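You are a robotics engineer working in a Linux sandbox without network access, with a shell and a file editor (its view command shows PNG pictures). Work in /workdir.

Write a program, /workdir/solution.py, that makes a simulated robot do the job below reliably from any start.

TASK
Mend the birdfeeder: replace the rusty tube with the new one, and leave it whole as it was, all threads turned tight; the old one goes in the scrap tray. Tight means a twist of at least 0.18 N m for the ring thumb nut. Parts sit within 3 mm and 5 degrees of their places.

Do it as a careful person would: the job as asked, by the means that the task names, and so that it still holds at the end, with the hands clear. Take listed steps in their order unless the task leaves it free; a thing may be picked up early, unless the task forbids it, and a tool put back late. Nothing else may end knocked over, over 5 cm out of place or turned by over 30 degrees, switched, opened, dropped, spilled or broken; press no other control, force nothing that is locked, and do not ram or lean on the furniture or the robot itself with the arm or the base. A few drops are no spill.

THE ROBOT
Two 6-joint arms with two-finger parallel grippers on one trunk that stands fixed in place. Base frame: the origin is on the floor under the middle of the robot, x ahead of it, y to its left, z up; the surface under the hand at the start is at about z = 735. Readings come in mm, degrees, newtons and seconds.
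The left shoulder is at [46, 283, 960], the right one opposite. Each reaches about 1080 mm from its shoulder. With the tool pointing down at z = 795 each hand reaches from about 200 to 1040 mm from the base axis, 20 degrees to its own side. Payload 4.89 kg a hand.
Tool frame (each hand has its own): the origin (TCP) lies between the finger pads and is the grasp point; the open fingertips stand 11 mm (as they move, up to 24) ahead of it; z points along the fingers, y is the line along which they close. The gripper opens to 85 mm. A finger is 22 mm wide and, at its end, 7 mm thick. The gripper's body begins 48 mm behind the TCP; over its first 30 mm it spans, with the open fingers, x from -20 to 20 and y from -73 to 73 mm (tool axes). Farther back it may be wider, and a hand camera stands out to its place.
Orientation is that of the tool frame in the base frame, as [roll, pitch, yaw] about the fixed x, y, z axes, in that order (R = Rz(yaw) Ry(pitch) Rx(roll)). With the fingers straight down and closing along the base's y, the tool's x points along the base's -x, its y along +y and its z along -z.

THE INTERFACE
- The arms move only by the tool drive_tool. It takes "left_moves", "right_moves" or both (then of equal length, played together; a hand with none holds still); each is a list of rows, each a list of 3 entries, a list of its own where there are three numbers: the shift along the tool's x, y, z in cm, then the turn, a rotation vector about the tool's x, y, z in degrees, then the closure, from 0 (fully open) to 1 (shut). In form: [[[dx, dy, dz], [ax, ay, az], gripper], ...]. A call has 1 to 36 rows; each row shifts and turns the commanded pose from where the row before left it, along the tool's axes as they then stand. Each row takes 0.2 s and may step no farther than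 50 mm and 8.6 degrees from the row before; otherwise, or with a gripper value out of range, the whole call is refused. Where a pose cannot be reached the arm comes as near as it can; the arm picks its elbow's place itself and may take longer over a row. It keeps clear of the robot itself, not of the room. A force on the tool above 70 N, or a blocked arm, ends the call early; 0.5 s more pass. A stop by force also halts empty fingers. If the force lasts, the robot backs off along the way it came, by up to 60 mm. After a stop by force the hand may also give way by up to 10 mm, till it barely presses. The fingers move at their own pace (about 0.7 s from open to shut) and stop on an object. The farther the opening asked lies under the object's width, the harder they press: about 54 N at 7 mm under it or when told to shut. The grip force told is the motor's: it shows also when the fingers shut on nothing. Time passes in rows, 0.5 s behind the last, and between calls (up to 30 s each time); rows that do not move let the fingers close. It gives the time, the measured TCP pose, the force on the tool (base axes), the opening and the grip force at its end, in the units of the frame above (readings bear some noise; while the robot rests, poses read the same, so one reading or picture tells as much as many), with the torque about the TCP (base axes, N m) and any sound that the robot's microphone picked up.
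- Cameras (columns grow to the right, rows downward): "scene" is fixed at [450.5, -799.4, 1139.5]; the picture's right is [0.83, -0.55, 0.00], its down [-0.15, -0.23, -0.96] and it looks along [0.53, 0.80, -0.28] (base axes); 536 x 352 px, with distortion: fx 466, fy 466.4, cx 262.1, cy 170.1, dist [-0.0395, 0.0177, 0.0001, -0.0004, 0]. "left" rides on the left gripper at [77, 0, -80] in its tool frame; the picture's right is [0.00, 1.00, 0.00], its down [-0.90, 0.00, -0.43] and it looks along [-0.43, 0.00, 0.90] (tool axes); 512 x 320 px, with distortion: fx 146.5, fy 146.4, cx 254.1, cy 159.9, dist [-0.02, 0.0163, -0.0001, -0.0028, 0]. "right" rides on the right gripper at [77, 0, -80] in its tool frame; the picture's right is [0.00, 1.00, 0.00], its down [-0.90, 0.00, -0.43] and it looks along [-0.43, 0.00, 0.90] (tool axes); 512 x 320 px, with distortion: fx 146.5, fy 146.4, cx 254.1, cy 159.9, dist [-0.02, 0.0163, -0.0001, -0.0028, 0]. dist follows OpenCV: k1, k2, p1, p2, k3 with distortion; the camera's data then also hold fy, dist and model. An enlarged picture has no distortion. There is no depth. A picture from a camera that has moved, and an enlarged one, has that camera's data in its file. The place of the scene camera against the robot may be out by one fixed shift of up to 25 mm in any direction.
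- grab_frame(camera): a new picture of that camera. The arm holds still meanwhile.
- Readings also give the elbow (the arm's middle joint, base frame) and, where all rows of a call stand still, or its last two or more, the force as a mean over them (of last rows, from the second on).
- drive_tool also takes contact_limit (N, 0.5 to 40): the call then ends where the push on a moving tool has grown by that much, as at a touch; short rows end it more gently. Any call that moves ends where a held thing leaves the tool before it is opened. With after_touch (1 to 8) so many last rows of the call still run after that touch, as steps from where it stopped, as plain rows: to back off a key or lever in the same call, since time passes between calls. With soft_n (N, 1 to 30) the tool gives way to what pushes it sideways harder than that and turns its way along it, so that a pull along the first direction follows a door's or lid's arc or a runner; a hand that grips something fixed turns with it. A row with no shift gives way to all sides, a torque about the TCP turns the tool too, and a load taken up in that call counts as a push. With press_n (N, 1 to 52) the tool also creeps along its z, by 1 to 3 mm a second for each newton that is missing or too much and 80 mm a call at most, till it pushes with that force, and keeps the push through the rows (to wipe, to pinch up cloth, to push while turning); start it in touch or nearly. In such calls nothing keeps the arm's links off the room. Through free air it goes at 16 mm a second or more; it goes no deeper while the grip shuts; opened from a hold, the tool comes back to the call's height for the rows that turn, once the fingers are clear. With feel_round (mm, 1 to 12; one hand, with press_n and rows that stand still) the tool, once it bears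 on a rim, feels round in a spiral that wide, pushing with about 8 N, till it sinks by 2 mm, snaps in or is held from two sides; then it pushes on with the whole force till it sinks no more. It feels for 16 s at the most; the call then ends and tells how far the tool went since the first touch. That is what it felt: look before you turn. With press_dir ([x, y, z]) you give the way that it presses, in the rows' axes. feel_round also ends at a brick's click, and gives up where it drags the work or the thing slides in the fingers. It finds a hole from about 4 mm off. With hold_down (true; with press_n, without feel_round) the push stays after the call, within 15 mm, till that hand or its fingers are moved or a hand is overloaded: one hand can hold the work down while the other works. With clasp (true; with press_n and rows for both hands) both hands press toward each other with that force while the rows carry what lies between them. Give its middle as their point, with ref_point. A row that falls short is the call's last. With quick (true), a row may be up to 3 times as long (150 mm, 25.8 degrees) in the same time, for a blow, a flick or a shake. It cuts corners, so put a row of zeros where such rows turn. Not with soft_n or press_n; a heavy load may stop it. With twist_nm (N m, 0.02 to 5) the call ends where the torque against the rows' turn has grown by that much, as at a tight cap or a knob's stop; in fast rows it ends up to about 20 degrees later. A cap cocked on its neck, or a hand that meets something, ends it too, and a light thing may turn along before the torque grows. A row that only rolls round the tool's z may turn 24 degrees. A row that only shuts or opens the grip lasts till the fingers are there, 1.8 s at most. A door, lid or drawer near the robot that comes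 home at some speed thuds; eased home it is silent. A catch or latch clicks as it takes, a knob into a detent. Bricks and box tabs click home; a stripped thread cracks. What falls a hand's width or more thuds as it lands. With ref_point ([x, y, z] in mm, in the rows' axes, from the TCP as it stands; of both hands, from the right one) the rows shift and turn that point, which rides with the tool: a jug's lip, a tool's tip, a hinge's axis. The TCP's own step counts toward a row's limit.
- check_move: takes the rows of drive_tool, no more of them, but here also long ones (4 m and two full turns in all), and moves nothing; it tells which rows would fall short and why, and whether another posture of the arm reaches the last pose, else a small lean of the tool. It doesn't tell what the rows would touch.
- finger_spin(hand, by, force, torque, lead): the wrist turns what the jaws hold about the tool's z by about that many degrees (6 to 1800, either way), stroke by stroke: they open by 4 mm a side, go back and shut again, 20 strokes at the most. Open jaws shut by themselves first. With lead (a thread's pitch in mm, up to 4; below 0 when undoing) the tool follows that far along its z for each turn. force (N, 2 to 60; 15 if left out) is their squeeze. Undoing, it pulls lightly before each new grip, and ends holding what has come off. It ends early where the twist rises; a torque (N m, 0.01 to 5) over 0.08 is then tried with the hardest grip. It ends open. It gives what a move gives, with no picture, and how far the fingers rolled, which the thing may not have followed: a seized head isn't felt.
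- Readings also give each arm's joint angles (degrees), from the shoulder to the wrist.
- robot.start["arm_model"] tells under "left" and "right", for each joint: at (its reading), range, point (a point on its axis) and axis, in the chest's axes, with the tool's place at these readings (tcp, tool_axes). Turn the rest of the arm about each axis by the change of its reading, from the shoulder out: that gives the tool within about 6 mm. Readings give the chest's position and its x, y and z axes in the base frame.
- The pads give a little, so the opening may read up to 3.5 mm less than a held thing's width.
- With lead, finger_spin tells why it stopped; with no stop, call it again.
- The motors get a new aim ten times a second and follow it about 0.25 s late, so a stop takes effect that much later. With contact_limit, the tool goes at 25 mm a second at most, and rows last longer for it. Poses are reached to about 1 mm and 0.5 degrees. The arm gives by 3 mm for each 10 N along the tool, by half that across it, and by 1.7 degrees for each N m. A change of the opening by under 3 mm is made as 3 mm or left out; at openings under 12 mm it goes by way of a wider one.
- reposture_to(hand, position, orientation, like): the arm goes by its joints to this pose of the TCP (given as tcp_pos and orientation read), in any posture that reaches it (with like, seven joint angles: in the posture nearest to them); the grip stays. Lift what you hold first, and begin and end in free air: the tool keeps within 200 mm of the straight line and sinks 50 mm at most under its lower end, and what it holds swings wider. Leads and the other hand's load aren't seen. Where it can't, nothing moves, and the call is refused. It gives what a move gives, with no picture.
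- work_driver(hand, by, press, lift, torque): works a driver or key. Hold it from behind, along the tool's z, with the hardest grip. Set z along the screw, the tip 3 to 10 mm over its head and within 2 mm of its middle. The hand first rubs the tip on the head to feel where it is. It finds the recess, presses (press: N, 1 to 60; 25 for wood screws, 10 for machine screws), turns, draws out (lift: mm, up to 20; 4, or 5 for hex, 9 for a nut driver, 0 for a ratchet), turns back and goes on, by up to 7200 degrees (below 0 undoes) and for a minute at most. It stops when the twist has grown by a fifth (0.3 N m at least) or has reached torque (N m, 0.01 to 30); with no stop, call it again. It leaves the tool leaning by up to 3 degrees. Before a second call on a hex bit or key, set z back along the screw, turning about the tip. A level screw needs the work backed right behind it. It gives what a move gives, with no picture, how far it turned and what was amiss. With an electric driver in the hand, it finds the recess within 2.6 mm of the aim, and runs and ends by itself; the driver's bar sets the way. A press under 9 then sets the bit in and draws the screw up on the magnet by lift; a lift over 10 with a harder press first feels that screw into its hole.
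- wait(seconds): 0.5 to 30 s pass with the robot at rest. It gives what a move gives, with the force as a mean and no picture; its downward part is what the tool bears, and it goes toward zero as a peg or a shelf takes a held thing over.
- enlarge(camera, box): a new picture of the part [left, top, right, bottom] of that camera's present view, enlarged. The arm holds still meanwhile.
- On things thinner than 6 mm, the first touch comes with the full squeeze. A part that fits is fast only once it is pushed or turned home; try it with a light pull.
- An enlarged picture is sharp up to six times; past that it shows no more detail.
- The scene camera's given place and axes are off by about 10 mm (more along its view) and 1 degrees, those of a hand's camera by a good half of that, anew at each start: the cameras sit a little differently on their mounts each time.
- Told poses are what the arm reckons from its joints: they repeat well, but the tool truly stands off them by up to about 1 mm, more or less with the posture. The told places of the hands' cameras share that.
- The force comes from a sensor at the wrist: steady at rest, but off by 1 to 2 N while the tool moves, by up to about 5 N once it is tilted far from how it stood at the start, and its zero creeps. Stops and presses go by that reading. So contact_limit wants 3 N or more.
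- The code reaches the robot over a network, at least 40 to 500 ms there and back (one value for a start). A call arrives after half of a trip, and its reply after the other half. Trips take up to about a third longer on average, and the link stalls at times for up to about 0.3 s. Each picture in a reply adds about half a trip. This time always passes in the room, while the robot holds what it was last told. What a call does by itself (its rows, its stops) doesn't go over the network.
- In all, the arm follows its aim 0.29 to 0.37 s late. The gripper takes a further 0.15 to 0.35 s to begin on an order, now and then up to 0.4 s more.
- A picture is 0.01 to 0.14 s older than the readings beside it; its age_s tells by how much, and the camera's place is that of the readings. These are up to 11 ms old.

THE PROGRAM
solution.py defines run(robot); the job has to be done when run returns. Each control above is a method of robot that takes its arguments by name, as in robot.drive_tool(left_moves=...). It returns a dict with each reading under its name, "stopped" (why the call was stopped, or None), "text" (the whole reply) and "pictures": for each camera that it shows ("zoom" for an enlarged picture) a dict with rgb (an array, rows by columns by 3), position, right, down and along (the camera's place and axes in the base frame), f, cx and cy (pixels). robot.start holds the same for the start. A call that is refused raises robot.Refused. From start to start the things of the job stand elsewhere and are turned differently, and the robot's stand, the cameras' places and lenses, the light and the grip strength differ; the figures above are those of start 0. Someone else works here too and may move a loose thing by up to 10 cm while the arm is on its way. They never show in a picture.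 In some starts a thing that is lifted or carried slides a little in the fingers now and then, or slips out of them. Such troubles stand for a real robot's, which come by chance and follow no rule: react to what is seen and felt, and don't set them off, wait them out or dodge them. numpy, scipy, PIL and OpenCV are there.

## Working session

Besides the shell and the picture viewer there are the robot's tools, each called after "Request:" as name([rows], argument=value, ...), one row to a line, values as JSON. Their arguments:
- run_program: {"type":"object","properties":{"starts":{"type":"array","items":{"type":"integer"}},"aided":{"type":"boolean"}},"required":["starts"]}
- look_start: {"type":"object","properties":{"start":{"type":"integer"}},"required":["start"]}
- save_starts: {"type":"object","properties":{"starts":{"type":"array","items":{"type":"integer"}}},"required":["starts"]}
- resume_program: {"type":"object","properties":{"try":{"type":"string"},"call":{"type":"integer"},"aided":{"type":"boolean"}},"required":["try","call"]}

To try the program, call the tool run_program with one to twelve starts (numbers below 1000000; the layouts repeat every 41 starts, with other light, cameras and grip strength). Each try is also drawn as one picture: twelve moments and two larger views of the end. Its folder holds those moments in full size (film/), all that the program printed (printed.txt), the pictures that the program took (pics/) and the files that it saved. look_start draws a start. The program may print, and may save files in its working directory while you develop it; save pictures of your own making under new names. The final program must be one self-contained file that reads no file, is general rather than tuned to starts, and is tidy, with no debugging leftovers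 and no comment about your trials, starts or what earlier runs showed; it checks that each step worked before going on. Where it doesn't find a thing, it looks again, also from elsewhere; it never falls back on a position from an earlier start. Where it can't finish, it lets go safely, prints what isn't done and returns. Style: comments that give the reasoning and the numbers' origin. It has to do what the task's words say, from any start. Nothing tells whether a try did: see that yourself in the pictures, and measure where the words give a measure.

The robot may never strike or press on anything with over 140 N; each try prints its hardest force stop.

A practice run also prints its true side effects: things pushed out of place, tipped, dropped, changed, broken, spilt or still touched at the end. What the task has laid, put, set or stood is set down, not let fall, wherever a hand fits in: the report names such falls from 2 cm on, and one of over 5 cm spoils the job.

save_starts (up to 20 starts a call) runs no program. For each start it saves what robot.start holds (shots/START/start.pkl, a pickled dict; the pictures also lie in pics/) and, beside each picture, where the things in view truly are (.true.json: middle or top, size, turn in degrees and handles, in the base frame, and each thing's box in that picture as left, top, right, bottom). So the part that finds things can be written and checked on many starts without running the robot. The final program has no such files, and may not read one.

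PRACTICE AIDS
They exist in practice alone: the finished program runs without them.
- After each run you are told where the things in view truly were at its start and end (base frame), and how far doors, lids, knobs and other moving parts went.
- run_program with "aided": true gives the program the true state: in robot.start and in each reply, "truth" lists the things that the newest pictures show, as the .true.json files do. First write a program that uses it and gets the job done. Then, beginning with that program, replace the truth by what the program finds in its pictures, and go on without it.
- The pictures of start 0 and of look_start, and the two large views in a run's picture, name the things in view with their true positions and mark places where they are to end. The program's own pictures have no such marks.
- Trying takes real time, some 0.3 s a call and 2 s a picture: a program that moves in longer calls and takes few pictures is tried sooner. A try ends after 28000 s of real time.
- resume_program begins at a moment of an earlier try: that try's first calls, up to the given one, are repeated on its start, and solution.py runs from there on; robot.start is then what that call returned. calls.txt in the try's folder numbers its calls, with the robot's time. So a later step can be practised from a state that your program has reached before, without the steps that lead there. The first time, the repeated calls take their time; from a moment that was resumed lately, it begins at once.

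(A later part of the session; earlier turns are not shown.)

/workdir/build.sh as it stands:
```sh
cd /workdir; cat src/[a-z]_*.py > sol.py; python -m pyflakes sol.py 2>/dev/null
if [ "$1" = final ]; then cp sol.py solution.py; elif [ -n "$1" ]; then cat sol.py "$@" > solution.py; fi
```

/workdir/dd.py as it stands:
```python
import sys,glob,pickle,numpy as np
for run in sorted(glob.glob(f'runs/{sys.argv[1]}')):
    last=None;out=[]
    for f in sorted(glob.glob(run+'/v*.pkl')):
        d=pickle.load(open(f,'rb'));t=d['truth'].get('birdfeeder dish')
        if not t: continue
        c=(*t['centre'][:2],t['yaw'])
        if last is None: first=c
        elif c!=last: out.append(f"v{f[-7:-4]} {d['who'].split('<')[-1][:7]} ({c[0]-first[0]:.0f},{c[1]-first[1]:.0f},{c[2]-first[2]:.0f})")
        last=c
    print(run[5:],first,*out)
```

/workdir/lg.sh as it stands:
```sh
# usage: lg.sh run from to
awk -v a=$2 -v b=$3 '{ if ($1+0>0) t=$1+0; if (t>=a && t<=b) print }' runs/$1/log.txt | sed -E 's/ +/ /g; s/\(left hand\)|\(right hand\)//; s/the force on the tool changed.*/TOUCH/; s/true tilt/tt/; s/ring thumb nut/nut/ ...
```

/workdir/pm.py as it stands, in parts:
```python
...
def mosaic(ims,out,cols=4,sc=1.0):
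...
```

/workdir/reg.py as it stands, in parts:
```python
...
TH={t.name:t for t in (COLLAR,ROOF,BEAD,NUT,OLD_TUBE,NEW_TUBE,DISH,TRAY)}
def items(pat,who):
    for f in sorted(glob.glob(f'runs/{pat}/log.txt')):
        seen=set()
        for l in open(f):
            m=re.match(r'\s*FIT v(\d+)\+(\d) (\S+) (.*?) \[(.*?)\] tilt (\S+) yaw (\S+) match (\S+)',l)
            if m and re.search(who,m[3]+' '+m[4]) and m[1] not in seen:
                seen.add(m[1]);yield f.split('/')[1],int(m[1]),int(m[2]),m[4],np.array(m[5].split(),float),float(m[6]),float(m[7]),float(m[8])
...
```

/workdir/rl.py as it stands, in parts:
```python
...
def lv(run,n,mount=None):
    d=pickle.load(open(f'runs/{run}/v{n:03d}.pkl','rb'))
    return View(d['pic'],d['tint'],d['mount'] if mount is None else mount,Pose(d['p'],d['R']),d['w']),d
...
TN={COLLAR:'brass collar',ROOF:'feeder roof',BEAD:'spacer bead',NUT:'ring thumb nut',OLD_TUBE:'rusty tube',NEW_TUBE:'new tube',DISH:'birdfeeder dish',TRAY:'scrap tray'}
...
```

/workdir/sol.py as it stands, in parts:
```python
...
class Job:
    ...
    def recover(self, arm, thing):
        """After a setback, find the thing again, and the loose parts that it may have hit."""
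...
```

Request:
run_program(starts=[0,8,31,37,5,17,2,4,6,7,9,13], aided=true)

```text
start 0: the program ran to its end; ended at 771 s after 398 calls; force stops 0; side effects: none; picture: runs/016_start0/film.png
truly, at the start (base frame, mm): new tube middle [919.0, 167.0, 771.0], turned -68.0 degrees; feeder roof middle [850.0, 0.0, 844.0], turned -90.0 degrees; spacer bead middle [850.0, 0.0, 866.0], turned -90.0 degrees; ring thumb nut middle [850.0, 0.0, 893.0], turned -90.0 degrees; rusty tube middle [850.0, 0.0, 782.0], turned -90.0 degrees; scrap top [875.0, -290.0, 739.0], turned -90.0 degrees; scrap tray middle [875.0, -290.0, 752.0], turned -90.0 degrees
truly, at the end (base frame, mm): new tube middle [850.0, 0.0, 782.0], turned -79.0 degrees; feeder roof middle [850.0, -1.0, 844.0], turned -101.0 degrees; spacer bead middle [850.0, 0.0, 866.0], turned -111.0 degrees; ring thumb nut middle [850.0, 0.0, 893.0], turned 172.0 degrees; rusty tube middle [874.0, -290.0, 775.0], turned -109.0 degrees; scrap top [875.0, -290.0, 739.0], turned -90.0 degrees
Done: the feeder is whole with its new tube, and the rusty one is in the tray.

start 8: the program ran to its end; ended at 686 s after 423 calls; force stops 0; side effects: none; picture: runs/016_start8/film.png
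truly, at the start (base frame, mm): new tube middle [870.0, 153.0, 771.0], turned -167.0 degrees; feeder roof middle [850.0, 0.0, 844.0], turned -90.0 degrees; spacer bead middle [850.0, 0.0, 866.0], turned -90.0 degrees; ring thumb nut middle [850.0, 0.0, 893.0], turned -90.0 degrees; rusty tube middle [850.0, 0.0, 782.0], turned -90.0 degrees; scrap top [875.0, -290.0, 739.0], turned -90.0 degrees; scrap tray middle [875.0, -290.0, 752.0], turned -90.0 degrees; birdfeeder dish middle [850.0, 0.0, 809.0], turned -90.0 degrees
truly, at the end (base frame, mm): new tube middle [850.0, -2.0, 782.0], turned -176.0 degrees; feeder roof middle [850.0, -2.0, 844.0], turned -101.0 degrees; spacer bead middle [850.0, -2.0, 866.0], turned -99.0 degrees; ring thumb nut middle [850.0, -2.0, 893.0], turned -132.0 degrees; rusty tube middle [875.0, -291.0, 775.0], turned -110.0 degrees; scrap top [875.0, -290.0, 739.0], turned -90.0 degrees
Trying again: the spacer bead is not where it was.
Done: the feeder is whole with its new tube, and the rusty one is in the tray.

start 31: the program ran to its end; ended at 725 s after 422 calls; force stops 0; side effects: none; picture: runs/016_start31/film.png
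truly, at the start (base frame, mm): new tube middle [786.0, 132.0, 771.0], turned -115.0 degrees; feeder roof middle [850.0, -50.0, 844.0], turned -90.0 degrees; spacer bead middle [850.0, -50.0, 866.0], turned -90.0 degrees; ring thumb nut middle [850.0, -50.0, 893.0], turned -90.0 degrees; rusty tube middle [850.0, -50.0, 782.0], turned -90.0 degrees; scrap top [875.0, -340.0, 739.0], turned -90.0 degrees
truly, at the end (base frame, mm): new tube middle [849.0, -52.0, 782.0], turned -128.0 degrees; feeder roof middle [849.0, -52.0, 844.0], turned -101.0 degrees; spacer bead middle [849.0, -52.0, 866.0], turned -62.0 degrees; ring thumb nut middle [849.0, -52.0, 893.0], turned -93.0 degrees; rusty tube middle [874.0, -340.0, 775.0], turned -110.0 degrees; scrap top [875.0, -340.0, 739.0], turned -90.0 degrees
Done: the feeder is whole with its new tube, and the rusty one is in the tray.

start 37: the program ran to its end; ended at 677 s after 436 calls; force stops 0; side effects: none; picture: runs/016_start37/film.png
truly, at the start (base frame, mm): new tube middle [678.0, -57.0, 771.0], turned 76.0 degrees; feeder roof middle [850.0, -50.0, 844.0], turned -90.0 degrees; spacer bead middle [850.0, -50.0, 866.0], turned -90.0 degrees; ring thumb nut middle [850.0, -50.0, 893.0], turned -90.0 degrees; rusty tube middle [850.0, -50.0, 782.0], turned -90.0 degrees; scrap top [875.0, -340.0, 739.0], turned -90.0 degrees
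truly, at the end (base frame, mm): new tube middle [851.0, -50.0, 782.0], turned 76.0 degrees; feeder roof middle [850.0, -50.0, 844.0], turned -89.0 degrees; spacer bead middle [851.0, -50.0, 866.0], turned -121.0 degrees; ring thumb nut middle [851.0, -50.0, 893.0], turned -91.0 degrees; rusty tube middle [874.0, -340.0, 775.0], turned -110.0 degrees; scrap top [875.0, -340.0, 739.0], turned -90.0 degrees
Trying again: the roof slipped from the fingers.
Done: the feeder is whole with its new tube, and the rusty one is in the tray.

start 5: the program ran to its end; ended at 409 s after 305 calls; force stops 0; side effects: none; picture: runs/016_start5/film.png
truly, at the start (base frame, mm): new tube middle [727.0, 285.0, 771.0], turned -156.0 degrees; feeder roof middle [800.0, 150.0, 844.0], turned -90.0 degrees; spacer bead middle [800.0, 150.0, 866.0], turned -90.0 degrees; ring thumb nut middle [800.0, 150.0, 893.0], turned -90.0 degrees; rusty tube middle [800.0, 150.0, 782.0], turned -90.0 degrees; scrap top [825.0, -140.0, 739.0], turned -90.0 degrees; scrap tray middle [825.0, -140.0, 752.0], turned -90.0 degrees
truly, at the end (base frame, mm): new tube middle [800.0, 150.0, 782.0], turned -166.0 degrees; feeder roof middle [800.0, 150.0, 844.0], turned -90.0 degrees; spacer bead middle [800.0, 150.0, 866.0], turned -91.0 degrees; ring thumb nut middle [731.0, 71.0, 748.0], turned 97.0 degrees; rusty tube middle [824.0, -141.0, 775.0], turned -101.0 degrees; scrap top [825.0, -140.0, 739.0], turned -90.0 degrees
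Trying again: the ring thumb nut slipped from the fingers.
Stopped: the ring thumb nut lies where no hand gets at it. Not done: put on the ring thumb nut, tighten the nut.

start 17: the program ran to its end; ended at 593 s after 391 calls; force stops 0; side effects: none; picture: runs/016_start17/film.png
truly, at the start (base frame, mm): new tube middle [942.0, 295.0, 771.0], turned 149.0 degrees; feeder roof middle [750.0, 150.0, 844.0], turned -90.0 degrees; spacer bead middle [750.0, 150.0, 866.0], turned -90.0 degrees; ring thumb nut middle [750.0, 150.0, 893.0], turned -90.0 degrees; rusty tube middle [750.0, 150.0, 782.0], turned -90.0 degrees; scrap top [775.0, -140.0, 739.0], turned -90.0 degrees
truly, at the end (base frame, mm): new tube middle [751.0, 150.0, 782.0], turned 139.0 degrees; feeder roof middle [750.0, 150.0, 844.0], turned -80.0 degrees; spacer bead middle [750.0, 150.0, 866.0], turned -81.0 degrees; ring thumb nut middle [750.0, 150.0, 893.0], turned -118.0 degrees; rusty tube middle [774.0, -140.0, 775.0], turned -100.0 degrees; scrap top [775.0, -140.0, 739.0], turned -90.0 degrees
Done: the feeder is whole with its new tube, and the rusty one is in the tray.

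start 2: the program ran to its end; ended at 1603 s after 1090 calls; force stops 0; side effects: none; picture: runs/016_start2/film.png
truly, at the start (base frame, mm): new tube middle [860.0, 270.0, 771.0], turned -18.0 degrees; feeder roof middle [850.0, 100.0, 844.0], turned -90.0 degrees; spacer bead middle [850.0, 100.0, 866.0], turned -90.0 degrees; ring thumb nut middle [850.0, 100.0, 893.0], turned -90.0 degrees; rusty tube middle [850.0, 100.0, 782.0], turned -90.0 degrees; scrap top [875.0, -190.0, 739.0], turned -90.0 degrees
truly, at the end (base frame, mm): new tube middle [849.0, 100.0, 782.0], turned -27.0 degrees; brass collar middle [850.0, 100.0, 820.0], turned -89.0 degrees; feeder roof middle [767.0, 236.0, 753.0], turned 155.0 degrees; spacer bead middle [707.0, 54.0, 742.0], turned -90.0 degrees; ring thumb nut middle [695.0, 138.0, 755.0], turned 170.0 degrees; rusty tube middle [874.0, -190.0, 775.0], turned -111.0 degrees; scrap top [875.0, -190.0, 739.0], turned -90.0 degrees
Trying again: the roof slipped from the fingers.
Trying again: the fingers missed the roof.
Trying again: the fingers missed the roof.
Trying again: the fingers missed the roof.
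Trying again: the fingers missed the roof.
Trying again: the fingers missed the roof.
Trying again: the fingers missed the roof.
Trying again: the fingers missed the roof.
Trying again: the fingers missed the roof.
Trying again: the fingers missed the roof.
Trying again: the fingers missed the roof.
Trying again: the fingers missed the roof.
Trying again: the fingers missed the roof.
Trying again: the fingers missed the roof.
Trying again: the fingers missed the roof.
Trying again: the fingers missed the roof.
Trying again: the fingers missed the roof.
Trying again: the fingers missed the roof.
Trying again: the fingers missed the roof.
Trying again: the fingers missed the roof.
Trying again: the fingers missed the roof.
Trying again: the fingers missed the roof.
Trying again: the fingers missed the roof.
Trying again: the fingers missed the roof.
Trying again: the fingers missed the roof.
Trying again: the fingers missed the roof.
Trying again: the fingers missed the roof.
Trying again: the fingers missed the roof.
Trying again: the fingers missed the roof.
Trying again: the fingers missed the roof.
Trying again: the fingers missed the roof.
Trying again: the fingers missed the roof.
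Trying again: the fingers missed the roof.
Trying again: the fingers missed the roof.
Trying again: the fingers missed the roof.
Stopped: too many moves went wrong. Not done: put on the roof, put on the spacer bead, put on the ring thumb nut, tighten the nut.

start 4: the program ran to its end; ended at 763 s after 542 calls; force stops 0; side effects: none; picture: runs/016_start4/film.png
truly, at the start (base frame, mm): new tube middle [738.0, 309.0, 771.0], turned -89.0 degrees; feeder roof middle [750.0, 100.0, 844.0], turned -90.0 degrees; spacer bead middle [750.0, 100.0, 866.0], turned -90.0 degrees; ring thumb nut middle [750.0, 100.0, 893.0], turned -90.0 degrees; rusty tube middle [750.0, 100.0, 782.0], turned -90.0 degrees; scrap top [775.0, -190.0, 739.0], turned -90.0 degrees; scrap tray middle [775.0, -190.0, 752.0], turned -90.0 degrees
truly, at the end (base frame, mm): new tube middle [750.0, 100.0, 782.0], turned -100.0 degrees; brass collar middle [750.0, 100.0, 820.0], turned -100.0 degrees; feeder roof middle [750.0, 100.0, 844.0], turned -80.0 degrees; spacer bead middle [750.0, 100.0, 866.0], turned -141.0 degrees; ring thumb nut middle [750.0, 100.0, 893.0], turned -128.0 degrees; rusty tube middle [774.0, -189.0, 775.0], turned -121.0 degrees; scrap top [775.0, -190.0, 739.0], turned -90.0 degrees
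Trying again: the spacer bead slipped from the fingers.
Trying again: the rusty tube slipped from the fingers.
Done: the feeder is whole with its new tube, and the rusty one is in the tray.

start 6: the program ran to its end; ended at 686 s after 470 calls; force stops 0; side effects: none; picture: runs/016_start6/film.png
truly, at the start (base frame, mm): new tube middle [896.0, 153.0, 771.0], turned -147.0 degrees; feeder roof middle [800.0, 0.0, 844.0], turned -90.0 degrees; spacer bead middle [800.0, 0.0, 866.0], turned -90.0 degrees; ring thumb nut middle [800.0, 0.0, 893.0], turned -90.0 degrees; rusty tube middle [800.0, 0.0, 782.0], turned -90.0 degrees; scrap top [825.0, -290.0, 739.0], turned -90.0 degrees
truly, at the end (base frame, mm): new tube middle [800.0, -1.0, 782.0], turned -157.0 degrees; feeder roof middle [800.0, 0.0, 844.0], turned -38.0 degrees; spacer bead middle [800.0, -1.0, 866.0], turned -112.0 degrees; ring thumb nut middle [800.0, 0.0, 893.0], turned 91.0 degrees; rusty tube middle [820.0, -289.0, 775.0], turned -106.0 degrees; scrap top [825.0, -290.0, 739.0], turned -90.0 degrees
Trying again: the roof slipped from the fingers.
Trying again: the ring thumb nut slipped from the fingers.
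Done: the feeder is whole with its new tube, and the rusty one is in the tray.

start 7: the program ran to its end; ended at 477 s after 292 calls; force stops 0; side effects: none; picture: runs/016_start7/film.png
truly, at the start (base frame, mm): new tube middle [833.0, 220.0, 771.0], turned 52.0 degrees; feeder roof middle [800.0, 50.0, 844.0], turned -90.0 degrees; spacer bead middle [800.0, 50.0, 866.0], turned -90.0 degrees; ring thumb nut middle [800.0, 50.0, 893.0], turned -90.0 degrees; rusty tube middle [800.0, 50.0, 782.0], turned -90.0 degrees; scrap top [825.0, -240.0, 739.0], turned -90.0 degrees; birdfeeder dish middle [800.0, 50.0, 809.0], turned -90.0 degrees
truly, at the end (base frame, mm): new tube middle [669.0, -102.0, 771.0], turned 23.0 degrees; brass collar middle [763.0, 6.0, 764.0], turned 10.0 degrees; feeder roof middle [693.0, 210.0, 750.0], turned -80.0 degrees; spacer bead middle [658.0, 90.0, 742.0], turned -90.0 degrees; ring thumb nut middle [645.0, 6.0, 755.0], turned 160.0 degrees; rusty tube middle [824.0, -240.0, 775.0], turned -110.0 degrees; scrap top [825.0, -240.0, 739.0], turned -90.0 degrees
Trying again: the brass collar slipped from the fingers.
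Stopped: the brass collar lies where no hand gets at it. Not done: put on the new tube, put on the brass collar, put on the roof, put on the spacer bead, put on the ring thumb nut, tighten the nut.

start 9: the program ran to its end; ended at 905 s after 555 calls; force stops 1, the hardest at 94 N; side effects: nf spacer on the floor; picture: runs/016_start9/film.png
truly, at the start (base frame, mm): new tube middle [752.0, 138.0, 771.0], turned 116.0 degrees; feeder roof middle [800.0, -50.0, 844.0], turned -90.0 degrees; spacer bead middle [800.0, -50.0, 866.0], turned -90.0 degrees; ring thumb nut middle [800.0, -50.0, 893.0], turned -90.0 degrees; rusty tube middle [800.0, -50.0, 782.0], turned -90.0 degrees; scrap top [825.0, -340.0, 739.0], turned -90.0 degrees; scrap tray middle [825.0, -340.0, 752.0], turned -90.0 degrees
truly, at the end (base frame, mm): new tube middle [800.0, -50.0, 782.0], turned -101.0 degrees; feeder roof middle [800.0, -50.0, 844.0], turned -90.0 degrees; ring thumb nut middle [646.0, -5.0, 755.0], turned -160.0 degrees; rusty tube middle [825.0, -340.0, 775.0], turned -110.0 degrees; scrap top [825.0, -340.0, 739.0], turned -90.0 degrees
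Trying again: the new tube slipped from the fingers.
Trying again: the spacer bead slipped from the fingers.
Stopped: the left arm was stopped: stopped in row 10 (left hand): the force on the tool passed its limit at 94 N (the readings are from after the stop); the commanded pose is now the measured one. Not done: put on the spacer bead, put on the ring thumb nut, tighten the nut.

start 13: the program ran to its end; ended at 426 s after 250 calls; force stops 0; side effects: none; picture: runs/016_start13/film.png
truly, at the start (base frame, mm): new tube middle [764.0, 407.0, 771.0], turned 67.0 degrees; feeder roof middle [750.0, 150.0, 844.0], turned -90.0 degrees; spacer bead middle [750.0, 150.0, 866.0], turned -90.0 degrees; ring thumb nut middle [750.0, 150.0, 893.0], turned -90.0 degrees; rusty tube middle [750.0, 150.0, 782.0], turned -90.0 degrees; scrap top [775.0, -140.0, 739.0], turned -90.0 degrees; scrap tray middle [775.0, -140.0, 752.0], turned -90.0 degrees
truly, at the end (base frame, mm): new tube middle [764.0, 407.0, 771.0], turned 67.0 degrees; brass collar middle [751.0, 149.0, 820.0], turned -90.0 degrees; feeder roof middle [712.0, 185.0, 801.0], turned -114.0 degrees; spacer bead middle [621.0, 67.0, 742.0], turned -100.0 degrees; ring thumb nut middle [586.0, 151.0, 755.0], turned 170.0 degrees; rusty tube middle [750.0, 149.0, 782.0], turned -90.0 degrees; scrap top [775.0, -140.0, 739.0], turned -90.0 degrees
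Trying again: the roof slipped from the fingers.
Stopped: the roof is nowhere to be seen. Not done: scrap the rusty tube, put on the new tube, put on the brass collar, put on the roof, put on the spacer bead, put on the ring thumb nut, tighten the nut.
```

```bash
cd /workdir; python sm.py 016 | cut -c1-330; python dd.py '016*' | cut -c1-200; ls runs/016_start5 | grep -v "^[vf][0-9]"; ls runs/016_start5/film
```

```text
start0 771s DONE Fmax 7 tight 12.0 10.9 examines 3 | 
start2 1603s FAIL Fmax 5 tight examines 113 | 314 INJECT ('ROOF', 'set_down', 25.0) [834.3 120.8 932.7] ; 316 the roof slipped from the fingers. ; 504 the fingers missed the roof. ; 533 the fingers missed the roof. ; 563 the fingers missed the roof. ; 592 the fingers missed the roof. ; 621 the fingers missed the roof. ; 650 the 
start4 763s DONE Fmax 7 tight -112.7 -113.3 examines 48 | 242 INJECT ('BEAD', 'set_down', 30.0) [724.2 114.2 918.4] ; 244 heard: thud ; 244 the spacer bead slipped from the fingers. ; 460 INJECT ('OLD_TUBE', 'scrap', 140.0) [755.8 -38.2 957.5] ; 462 heard: thud ; 462 the rusty tube slipped from the fingers.
start5 409s FAIL Fmax 5 tight examines 6 | 199 heard: thud ; 200 the ring thumb nut slipped from the fingers. ; 405 Stopped: the ring thumb nut lies where no hand gets at it. Not done: put on the ring thumb nut, tighten the nu
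start6 686s DONE Fmax 7 tight 108.6 109.6 examines 11 | 398 INJECT ('ROOF', 'put_on', -110.0) [748.7  95.6 933.9] ; 400 heard: thud ; 400 the roof slipped from the fingers. ; 476 INJECT ('NUT', 'put_on', -25.0) [774.9  -6.5 937.6] ; 477 the ring thumb nut slipped from the fingers.
start7 477s FAIL Fmax 13 tight examines 8 | 403 FEEL  the left tool went since the first touch: [0.5, -0.2, 0.1] ; 423 INJECT ('COLLAR', 'put_on', -45.0) [772.2  15.1 920.7] ; 424 the brass collar slipped from the fingers. ; 470 Stopped: the brass collar lies where no hand gets at it. Not done: put on the new tube, put on the br
start8 686s DONE Fmax 7 tight -111.3 -112.6 examines 4 | 473 the spacer bead is not where it was.
start9 905s FAIL Fmax 5 tight examines 73 | 426 INJECT ('NEW_TUBE', 'put_on', -40.0) [784.6 -14.  957.4] ; 428 heard: thud ; 428 the new tube slipped from the fingers. ; 585 INJECT ('BEAD', 'put_on', -15.0) [784.7 -55.8 919.1] ; 586 heard: thud ; 586 the spacer bead slipped from the fingers. ; 588 heard: thud, thud ; 901 Stopped
start13 426s FAIL Fmax 5 tight examines 21 | 306 the roof slipped from the fingers. ; 423 Stopped: the roof is nowhere to be seen. Not done: scrap the rusty tube, put on the new tube, put on the brass
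start17 593s DONE Fmax 4 tight -106.7 -107.4 examines 3 | 
start31 725s DONE Fmax 8 tight 108.0 108.9 examines 3 | 563 FEEL  the right tool went since the first touch: [1.0, -1.5, -0.9]
start37 677s DONE Fmax 7 tight 106.6 107.5 examines 7 | 309 the roof slipped from the fingers.
016_start0 (850.0, 0.0, -90.0)
016_start13 (750.0, 150.0, -90.0)
016_start17 (750.0, 150.0, -90.0)
016_start2 (850.0, 100.0, -90.0)
016_start31 (850.0, -50.0, -90.0) v034 unscrew (-1,0,0) v098 screw_o (-1,-1,0) v105 tighten (-1,-2,-1)
016_start37 (850.0, -50.0, -90.0) v108 screw_o (1,0,0)
016_start4 (750.0, 100.0, -90.0)
016_start5 (800.0, 150.0, -90.0)
016_start6 (800.0, 0.0, -90.0)
016_start7 (800.0, 50.0, -90.0)
016_start8 (850.0, 0.0, -90.0) v099 screw_o (0,-1,-1) v106 tighten (0,-2,-1)
016_start9 (800.0, -50.0, -90.0)
calls.txt
film
film.png
log.txt
pics
printed.txt
solution.py
00_0s.png
01_25s.png
02_47s.png
03_76s.png
04_104s.png
05_122s.png
06_153s.png
07_180s.png
08_229s.png
09_284s.png
10_334s.png
11_409s.png
```

```bash
cd /workdir; cat > lastv.py <<'E'
# usage: lastv.py batch THING:start ...  the first examine views of a thing after its fall
from reg import *
ims=[]
for a in sys.argv[2:]:
    nm,s=a.split(':');run=f'{sys.argv[1]}_start{s}'
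    it=list(items(run,'^examine<find<recover.*'+nm))[0]
    for i in (0,2,3):
        v,d=lv(run,it[1]+i);t=d['truth'][TN[TH[it[3]]]]
        ims.append((f"{s}:{it[1]+i} tilt {t['tilt']} {t['centre']}",v.rgb.astype(np.uint8)[::-1,::-1]))
mosaic(ims,'v/a.png',3,0.95)
E
sh build.sh; python lastv.py 016 nut:5 roof:2 collar:7 roof:13; sh lg.sh 016_start13 296 330
```

```text
 297.7 l probe<take n5 [751.2 149.5 869.1] [-179.9 0.3 164.7] F [0.2 -0.1 0.3] Mz 0.0 w 44.8 0.1 j -4.4 
 300.2 l close<take n1 [750.9 149.3 870.6] [-180. 0.3 164.7] F [0. -0.2 3.4] Mz 0.0 w 24.0 42.8 j -4.4 
 302.2 l move<rise<take n5 [750.9 149.4 934.6] [-179.9 0.3 164.6] F [-0.2 -0.1 -1.7] Mz 0.01 w 24.0 43.2 j -4.4 
 304.1 l travel<set_down<park n6 [650.9 244. 934.4] [-179.9 0.6 171.2] F [0. -0.5 0.1] Mz -0.03 w 0.0 29.7 j -4.8 row 5 : the held thing left the tool; the commanded pose is now the measured
 305.9 l open<release<travel n1 [650.7 244.3 934.5] [-179.9 0.6 171.3] F [0.7 0.1 0. ] Mz -0.01 w 45.4 0.1 j -4.8 
PRINT Trying again: the roof slipped from the fingers.
 307.6 l travel<hover<scan n4 [650. 244.1 1044.8] [179.9 0. 176. ] F [-0.1 0.1 0.3] Mz 0.0 w 45.4 0.2 j 0.1 
 309.9 l travel<hover<scan n4 [779.5 200. 1044.4] [-179.7 0. 173.2] F [-0.1 -0.5 0.7] Mz -0.02 w 45.4 0.0 j -0.2 
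 312.2 l travel<hover<examine n4 [909. 215.3 1044.9] [179.8 10.8 175.1] F [-0.9 0.2 -0.3] Mz -0.01 w 45.4 0.1 j -0.1 
 315.7 l travel<hover<examine n5 [848.9 82.5 1045.6] [151.5 11.6 158.1] F [-0.5 1.5 -0.2] Mz -0.1 w 45.4 0.0 j 0.0 
 319.1 l travel<hover<examine n5 [760.3 227.2 1044.6] [-180. 35.1 175.2] F [-1.8 1.2 -0.2] Mz -0.1 w 45.4 0.1 j 0.0 
 322.5 l travel<hover<examine n5 [871.6 355.9 1045.5] [-151.2 11.1 -166.6] F [-1.5 -0.6 0.1] Mz 0.08 w 45.4 0.0 j 0.0 
 FIT v49+3 examine<find<recover roof [1013.7 236.8 735. ] tilt 0.0 yaw 0 match 0.23 err [301.7 51.8 -51.5] tt 71 yaw -114.0 #43
 FIT v49+3 examine<find<recover roof [998.9 231.5 764. ] tilt 180.0 yaw 0 match 0.10 err [286.9 46.5 -51.5] tt 71 yaw -114.0 #44
 FIT v49+3 examine<find<recover roof [1019.3 238. 730.1] tilt 4.4 yaw -0 match 0.25 err [308.4 53.5 -56.4] tt 71 yaw -114.0 #45
 326.6 l travel<hover<scan n11 [520.2 200.3 1044.7] [180. 0.4 169.5] F [0.2 -0.2 0.6] Mz -0.02 w 45.4 0.2 j -0.2 
 330.0 l travel<hover<scan n9 [810.6 319.2 1044.1] [-179.9 0. -177.3] F [-0.6 0.4 0.8] Mz -0.01 w 45.4 0.1 j 0.1 
```

View /workdir/v/a.png

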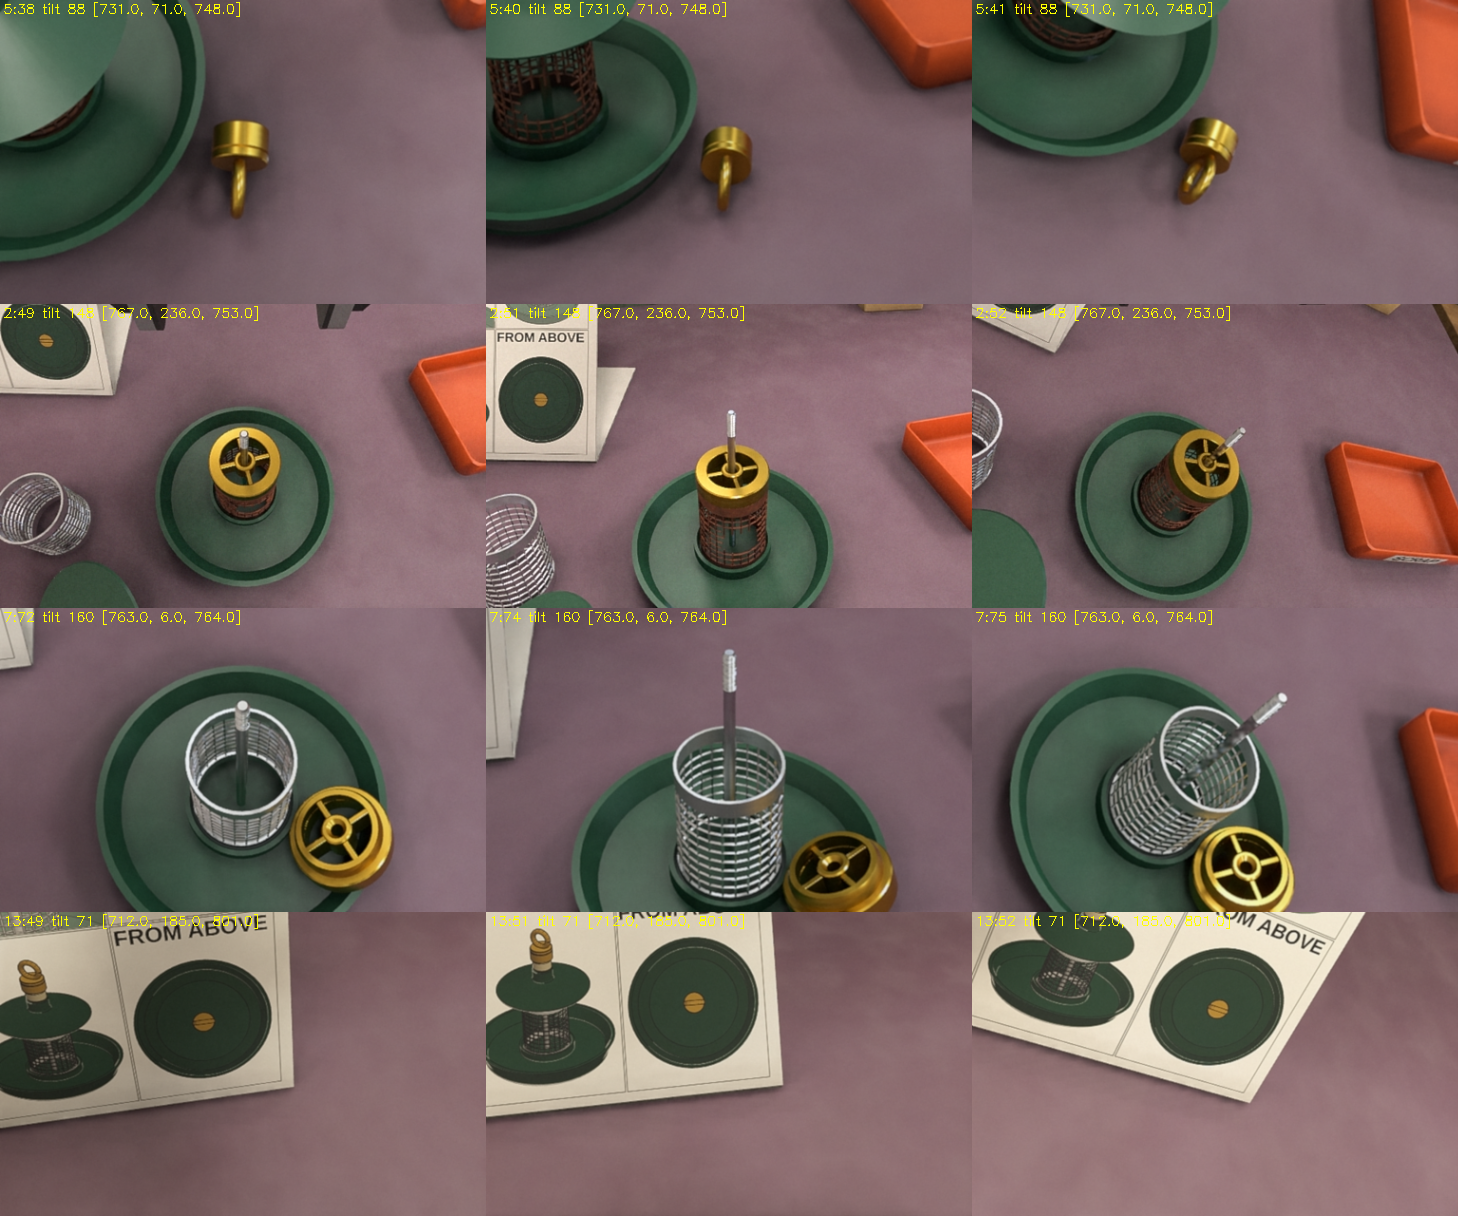

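```bash
cd /workdir; sh lg.sh 016_start9 586 910 | grep -v "hover<examine" | grep -v "tilt 90\|tilt [1-9]" | cut -c1-150 | awk 'NR<8 || NR>22' | tail -32; grep -B4 "94 N" runs/016_start9/log.txt | head -5 | cut -c1-170; sh lg.sh 016_start7 385 410 | cut -c1-150;  sh lg.sh 016_start31 552 572 | cut -c1-150
```

```text
PRINT Trying again: the bead slipped from the fingers.
 FIT v99+3 examine<find<recover bead [811.7 -48.1 859. ] tilt 0.0 yaw 0 match 0.00 err [497.7 104.9 859. ] tt 0 yaw -136.0 #95
 597.9 r travel<hover<scan n5 [784.9 -55.8 1045. ] [-179.9 0.1 -162.9] F [-0.6 -0.1 -0.3] Mz 0.01 w 43.5 0.1 j 0.1 
 FIT v104+3 examine<find<recover bead [649.4 -4.6 735. ] tilt 0.0 yaw 0 match 0.05 err [335.4 148.4 735. ] tt 0 yaw -136.0 #97
 FIT v108+3 examine<find<recover bead [775.1 -314. 735. ] tilt 0.0 yaw 0 match 0.05 err [461.1 -161. 735. ] tt 0 yaw -136.0 #100
 FIT v112+3 examine<find<recover bead [790. 30. 735.] tilt 0.0 yaw 0 match 0.00 err [476. 183. 735.] tt 0 yaw -136.0 #103
 723.5 l travel<hover<scan n11 [779.9 199.6 1042.8] [179.7 -0.3 173.3] F [0.3 0.4 -0.3] Mz -0.04 w 75.2 0.0 j 0.2 
 FIT v145+3 examine<find<recover bead [805.3 -37.1 743. ] tilt 0.0 yaw 0 match 0.03 err [491.3 115.9 743. ] tt 0 yaw -136.0 #124
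 FIT v149+3 examine<find<recover bead [818.4 454.3 735. ] tilt 0.0 yaw 0 match 0.26 err [504.4 607.3 735. ] tt 0 yaw -136.0 #127
 750.3 l travel<retire<use n15 [421. 299. 1119.4] [179.6 0. -177.8] F [0.3 0. 0.1] Mz -0.04 w 75.2 0.1 j 0.3 
 FIT v153+3 examine<find<recover bead [815.1 -62.7 743. ] tilt 0.0 yaw 0 match 0.04 err [501.1 90.3 743. ] tt 0 yaw -136.0 #130
 765.2 r travel<hover<scan n11 [934.4 -205.8 1043.5] [-179.9 12. -174.5] F [-0.6 -0.1 -1.3] Mz 0.02 w 43.5 0.0 j -0.2 
 769.8 r travel<retire<use n16 [419.9 -299.5 1120.3] [179.9 0.3 178. ] F [0.1 0.3 -0.2] Mz 0.01 w 43.5 0.0 j -0.2 
 FIT v158+3 examine<find<recover bead [1069.6 102. 735. ] tilt 0.0 yaw 0 match 0.10 err [755.6 255. 735. ] tt 0 yaw -136.0 #133
 FIT v162+3 examine<find<recover bead [927.6 67.9 735. ] tilt 0.0 yaw 0 match 0.09 err [613.6 220.9 735. ] tt 0 yaw -136.0 #136
 797.1 l travel<retire<use n13 [419.6 300.2 1120.3] [180. 0.1 -177.6] F [0.6 0.3 0.4] Mz -0.04 w 75.2 0.0 j 0.1 
 799.0 r travel<hover<scan n5 [520.2 -199.7 1044.2] [180. -0.5 -169.6] F [-0.1 0. -0.9] Mz 0.03 w 43.5 0.1 j 0.0 
 FIT v167+3 examine<find<recover bead [644.4 12.3 735. ] tilt 0.0 yaw 0 match 0.04 err [330.4 165.3 735. ] tt 0 yaw -136.0 #139
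 813.6 r travel<retire<use n12 [420.1 -299.9 1120.1] [179.6 -0.1 177.8] F [-0.3 0.4 -0.6] Mz 0.02 w 43.5 0.0 j -0.3 
 817.8 l travel<hover<scan n16 [934.8 205.3 1045.4] [-179.8 11.9 174.8] F [0.8 0.6 0.4] Mz -0.08 w 75.2 0.0 j 0.0 
 821.7 l travel<hover<scan n12 [519.7 200. 1044.6] [179.8 0.1 169.5] F [0.7 1. 0.7] Mz -0.04 w 75.2 0.1 j 0.0 
 FIT v173+3 examine<find<recover bead [675.2 -15. 735. ] tilt 0.0 yaw 0 match 0.03 err [361.2 138. 735. ] tt 0 yaw -136.0 #142
 FIT v177+3 examine<find<recover bead [818.3 454.2 735. ] tilt 0.0 yaw 0 match 0.23 err [504.3 607.2 735. ] tt 0 yaw -136.0 #145
 849.0 l travel<retire<use n16 [419.8 299.9 1120. ] [179.6 0. -177.8] F [0.2 0.8 0.1] Mz -0.04 w 75.2 0.2 j 0.3 
 851.6 r travel<hover<scan n8 [650.7 -420.3 1045.4] [-179.8 0. 167.1] F [-1. 0.4 0.2] Mz 0.01 w 43.5 0.1 j -0.2 
 FIT v182+3 examine<find<recover bead [778. -315.3 735. ] tilt 0.0 yaw 0 match 0.09 err [464. -162.3 735. ] tt 0 yaw -136.0 #148
 FIT v186+3 examine<find<recover bead [768.5 -315.3 735. ] tilt 0.0 yaw 0 match 0.06 err [454.5 -162.3 735. ] tt 0 yaw -136.0 #151
 875.3 r travel<retire<use n9 [420.2 -300.2 1120.1] [-180. 0.3 178.1] F [-0.6 1.1 -0.5] Mz 0.02 w 43.5 0.1 j -0.5 
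 878.3 l travel<hover<scan n10 [731.7 410.8 1044.7] [-179.8 8.6 -169.3] F [0.5 0.7 0.4] Mz -0.06 w 75.2 0.2 j -0.2 
 FIT v191+3 examine<find<recover bead [818.3 454. 735. ] tilt 0.0 yaw 0 match 0.29 err [504.3 607. 735. ] tt 0 yaw -136.0 #154
PRINT Stopped: the left arm was stopped: stopped in row 10 : the force on the tool passed its limit at 94 N (the readings are from after the stop); th
 905.0 l travel<retire n15 [417.5 300.7 1122.7] [-179.3 0.5 -178.4] F [0.1 1. 0.8] Mz -0.04 w 75.2 0.0 j -1.2 
         FIT v191+3 examine<find<recover spacer bead [815.4 453.7 734.8] tilt 15.1 yaw -0 match 0.30 err [503.3 606.8 734.5] true tilt 0 yaw -136.0 #156
 892.5 l travel<hover<examine         n11 [ 493.6  496.8 1045.6] [-180.    28.7 -152.6] F [-0.3  0.7  0.6] Mz -0.12 w 75.2 0.1 j -0.4 
 895.2 l travel<hover<examine         n7 [ 611.5  398.2 1045.4] [149.9   5.4 179. ] F [ 0.2 -0.1  0. ] Mz -0.07 w 75.2 0.2 j -0.1 
 897.9 l travel<hover<examine         n7 [ 454.1  475.5 1044.8] [-180.    35.1 -152.1] F [-0.7  0.2  0.2] Mz -0.12 w 75.2 0.0 j 0.2 
 901.1 l travel<hover<examine         n10 [ 381.5  555.2 1048.3] [-143.7   16.1  -99.5] F [ 1.3 -1.8  1.3] Mz -0.09 w 75.2 0.1 j 8.1 row 10 (left hand): the force on the 
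 385.5 l probe<lower<put_on n12 [798.9 50. 814.3] [179.8 35.1 159.9] F [0.6 -0.9 -0.9] Mz 0.08 w 53.6 45.3 j -2.7 row 7 : TOUCH
 403.1 l put_on n1 [799.4 50.3 809.9] [180. 34.7 164.3] F [-9.8 0.2 9.2] Mz 0.16 w 53.2 45.4 j 1.5 the left tool went since the first touch: [0.5, -0.
 405.1 l open<release<seat n1 [799.4 50.4 809.9] [180. 34.7 164.3] F [0.8 -1.4 0.2] Mz 0.1 w 76.0 0.1 j 1.5 
 406.6 l move<withdraw<put_on n3 [777. 56.9 842.7] [179.6 35.1 164. ] F [0.6 -1.1 -0.8] Mz 0.07 w 76.0 0.1 j 1.4 
 FIT v67+0 see_dish<check_seat<put_on dish [800.8 49.8 735. ] tilt 0.0 yaw 0 match 0.82 err [0.8 -0.2] tt 0 yaw -90.0 #64
 FIT v68+0 check_seat<put_on new tube [801.2 49.7 746.5] tilt 0.0 yaw -16 match 1.19 err [0.2 -0.3 0.5] tt 0 yaw 38.0 #65
 408.9 l move<rise<travel n2 [777.4 57.2 911.5] [179.6 35. 164. ] F [1.3 -1.4 -1.1] Mz 0.09 w 76.0 0.0 j 1.4 
 562.8 r put_on n1 [847.8 -48.2 923.9] [179.9 -5.8 -63.4] F [0.3 -1.1 7.9] Mz -0.02 w 6.0 49.7 j -98.6 the right tool went since the first touch: [1.0
 564.1 r move<rise<travel n1 [847.9 -47.9 927.7] [179.8 -5.8 -63.3] F [0.7 -0.9 -0.5] Mz 0.0 w 6.0 49.3 j -98.7 
 565.2 r travel<put_on n1 [847.8 -50. 937.1] [-180. -0.2 -62.7] F [1. -1.2 -1. ] Mz 0.0 w 6.0 49.6 j -100.9 
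 FIT v94+0 see_dish<centre<put_on dish [847.6 -50. 735. ] tilt 0.0 yaw 0 match 0.64 err [-1.4 -0. ] tt 0 yaw -90.0 #97
 FIT v95+0 see_load<centre<put_on nut [846. -48.4 894.3] tilt 5.6 yaw -60 match 1.00 err [-1.1 -0.2 0.3] tt 6 yaw -63.0 #98
 FIT v95+0 see_load<centre<put_on nut [846.9 -50.2 898.9] tilt 10.9 yaw -60 match 1.00 err [0.6 -3.6 4.6] tt 6 yaw -63.0 #99
 567.3 r move<settle<centre n1 [847.7 -47.3 936.4] [-179.9 -5.7 -62.7] F [0.7 -1.3 -0.4] Mz 0.02 w 6.0 50.0 j -99.3 
 FIT v96+0 see_dish<centre<put_on dish [847.6 -50.2 735. ] tilt 0.0 yaw 0 match 0.74 err [-1.4 -0.2] tt 0 yaw -90.0 #100
 FIT v97+0 see_load<centre<put_on nut [847.7 -49.2 893. ] tilt 0.2 yaw -60 match 0.98 err [-1.4 0.8 -0.9] tt 0 yaw -63.0 #101
 FIT v97+0 see_load<centre<put_on nut [848.2 -50.1 896.3] tilt 3.9 yaw -60 match 0.98 err [-0.2 -1.3 2.3] tt 0 yaw -63.0 #102
 569.3 r move<settle<centre n1 [847.8 -47.3 936.6] [-179.8 -5.8 -62.8] F [0.9 -1.2 -0.2] Mz 0.01 w 6.0 49.9 j -99.3 
 570.4 r move<settle<centre n1 [847.5 -48.7 937.4] [-179.8 -5.8 -62.8] F [0.7 -1.3 -0.4] Mz 0.01 w 6.0 49.9 j -99.3 
```

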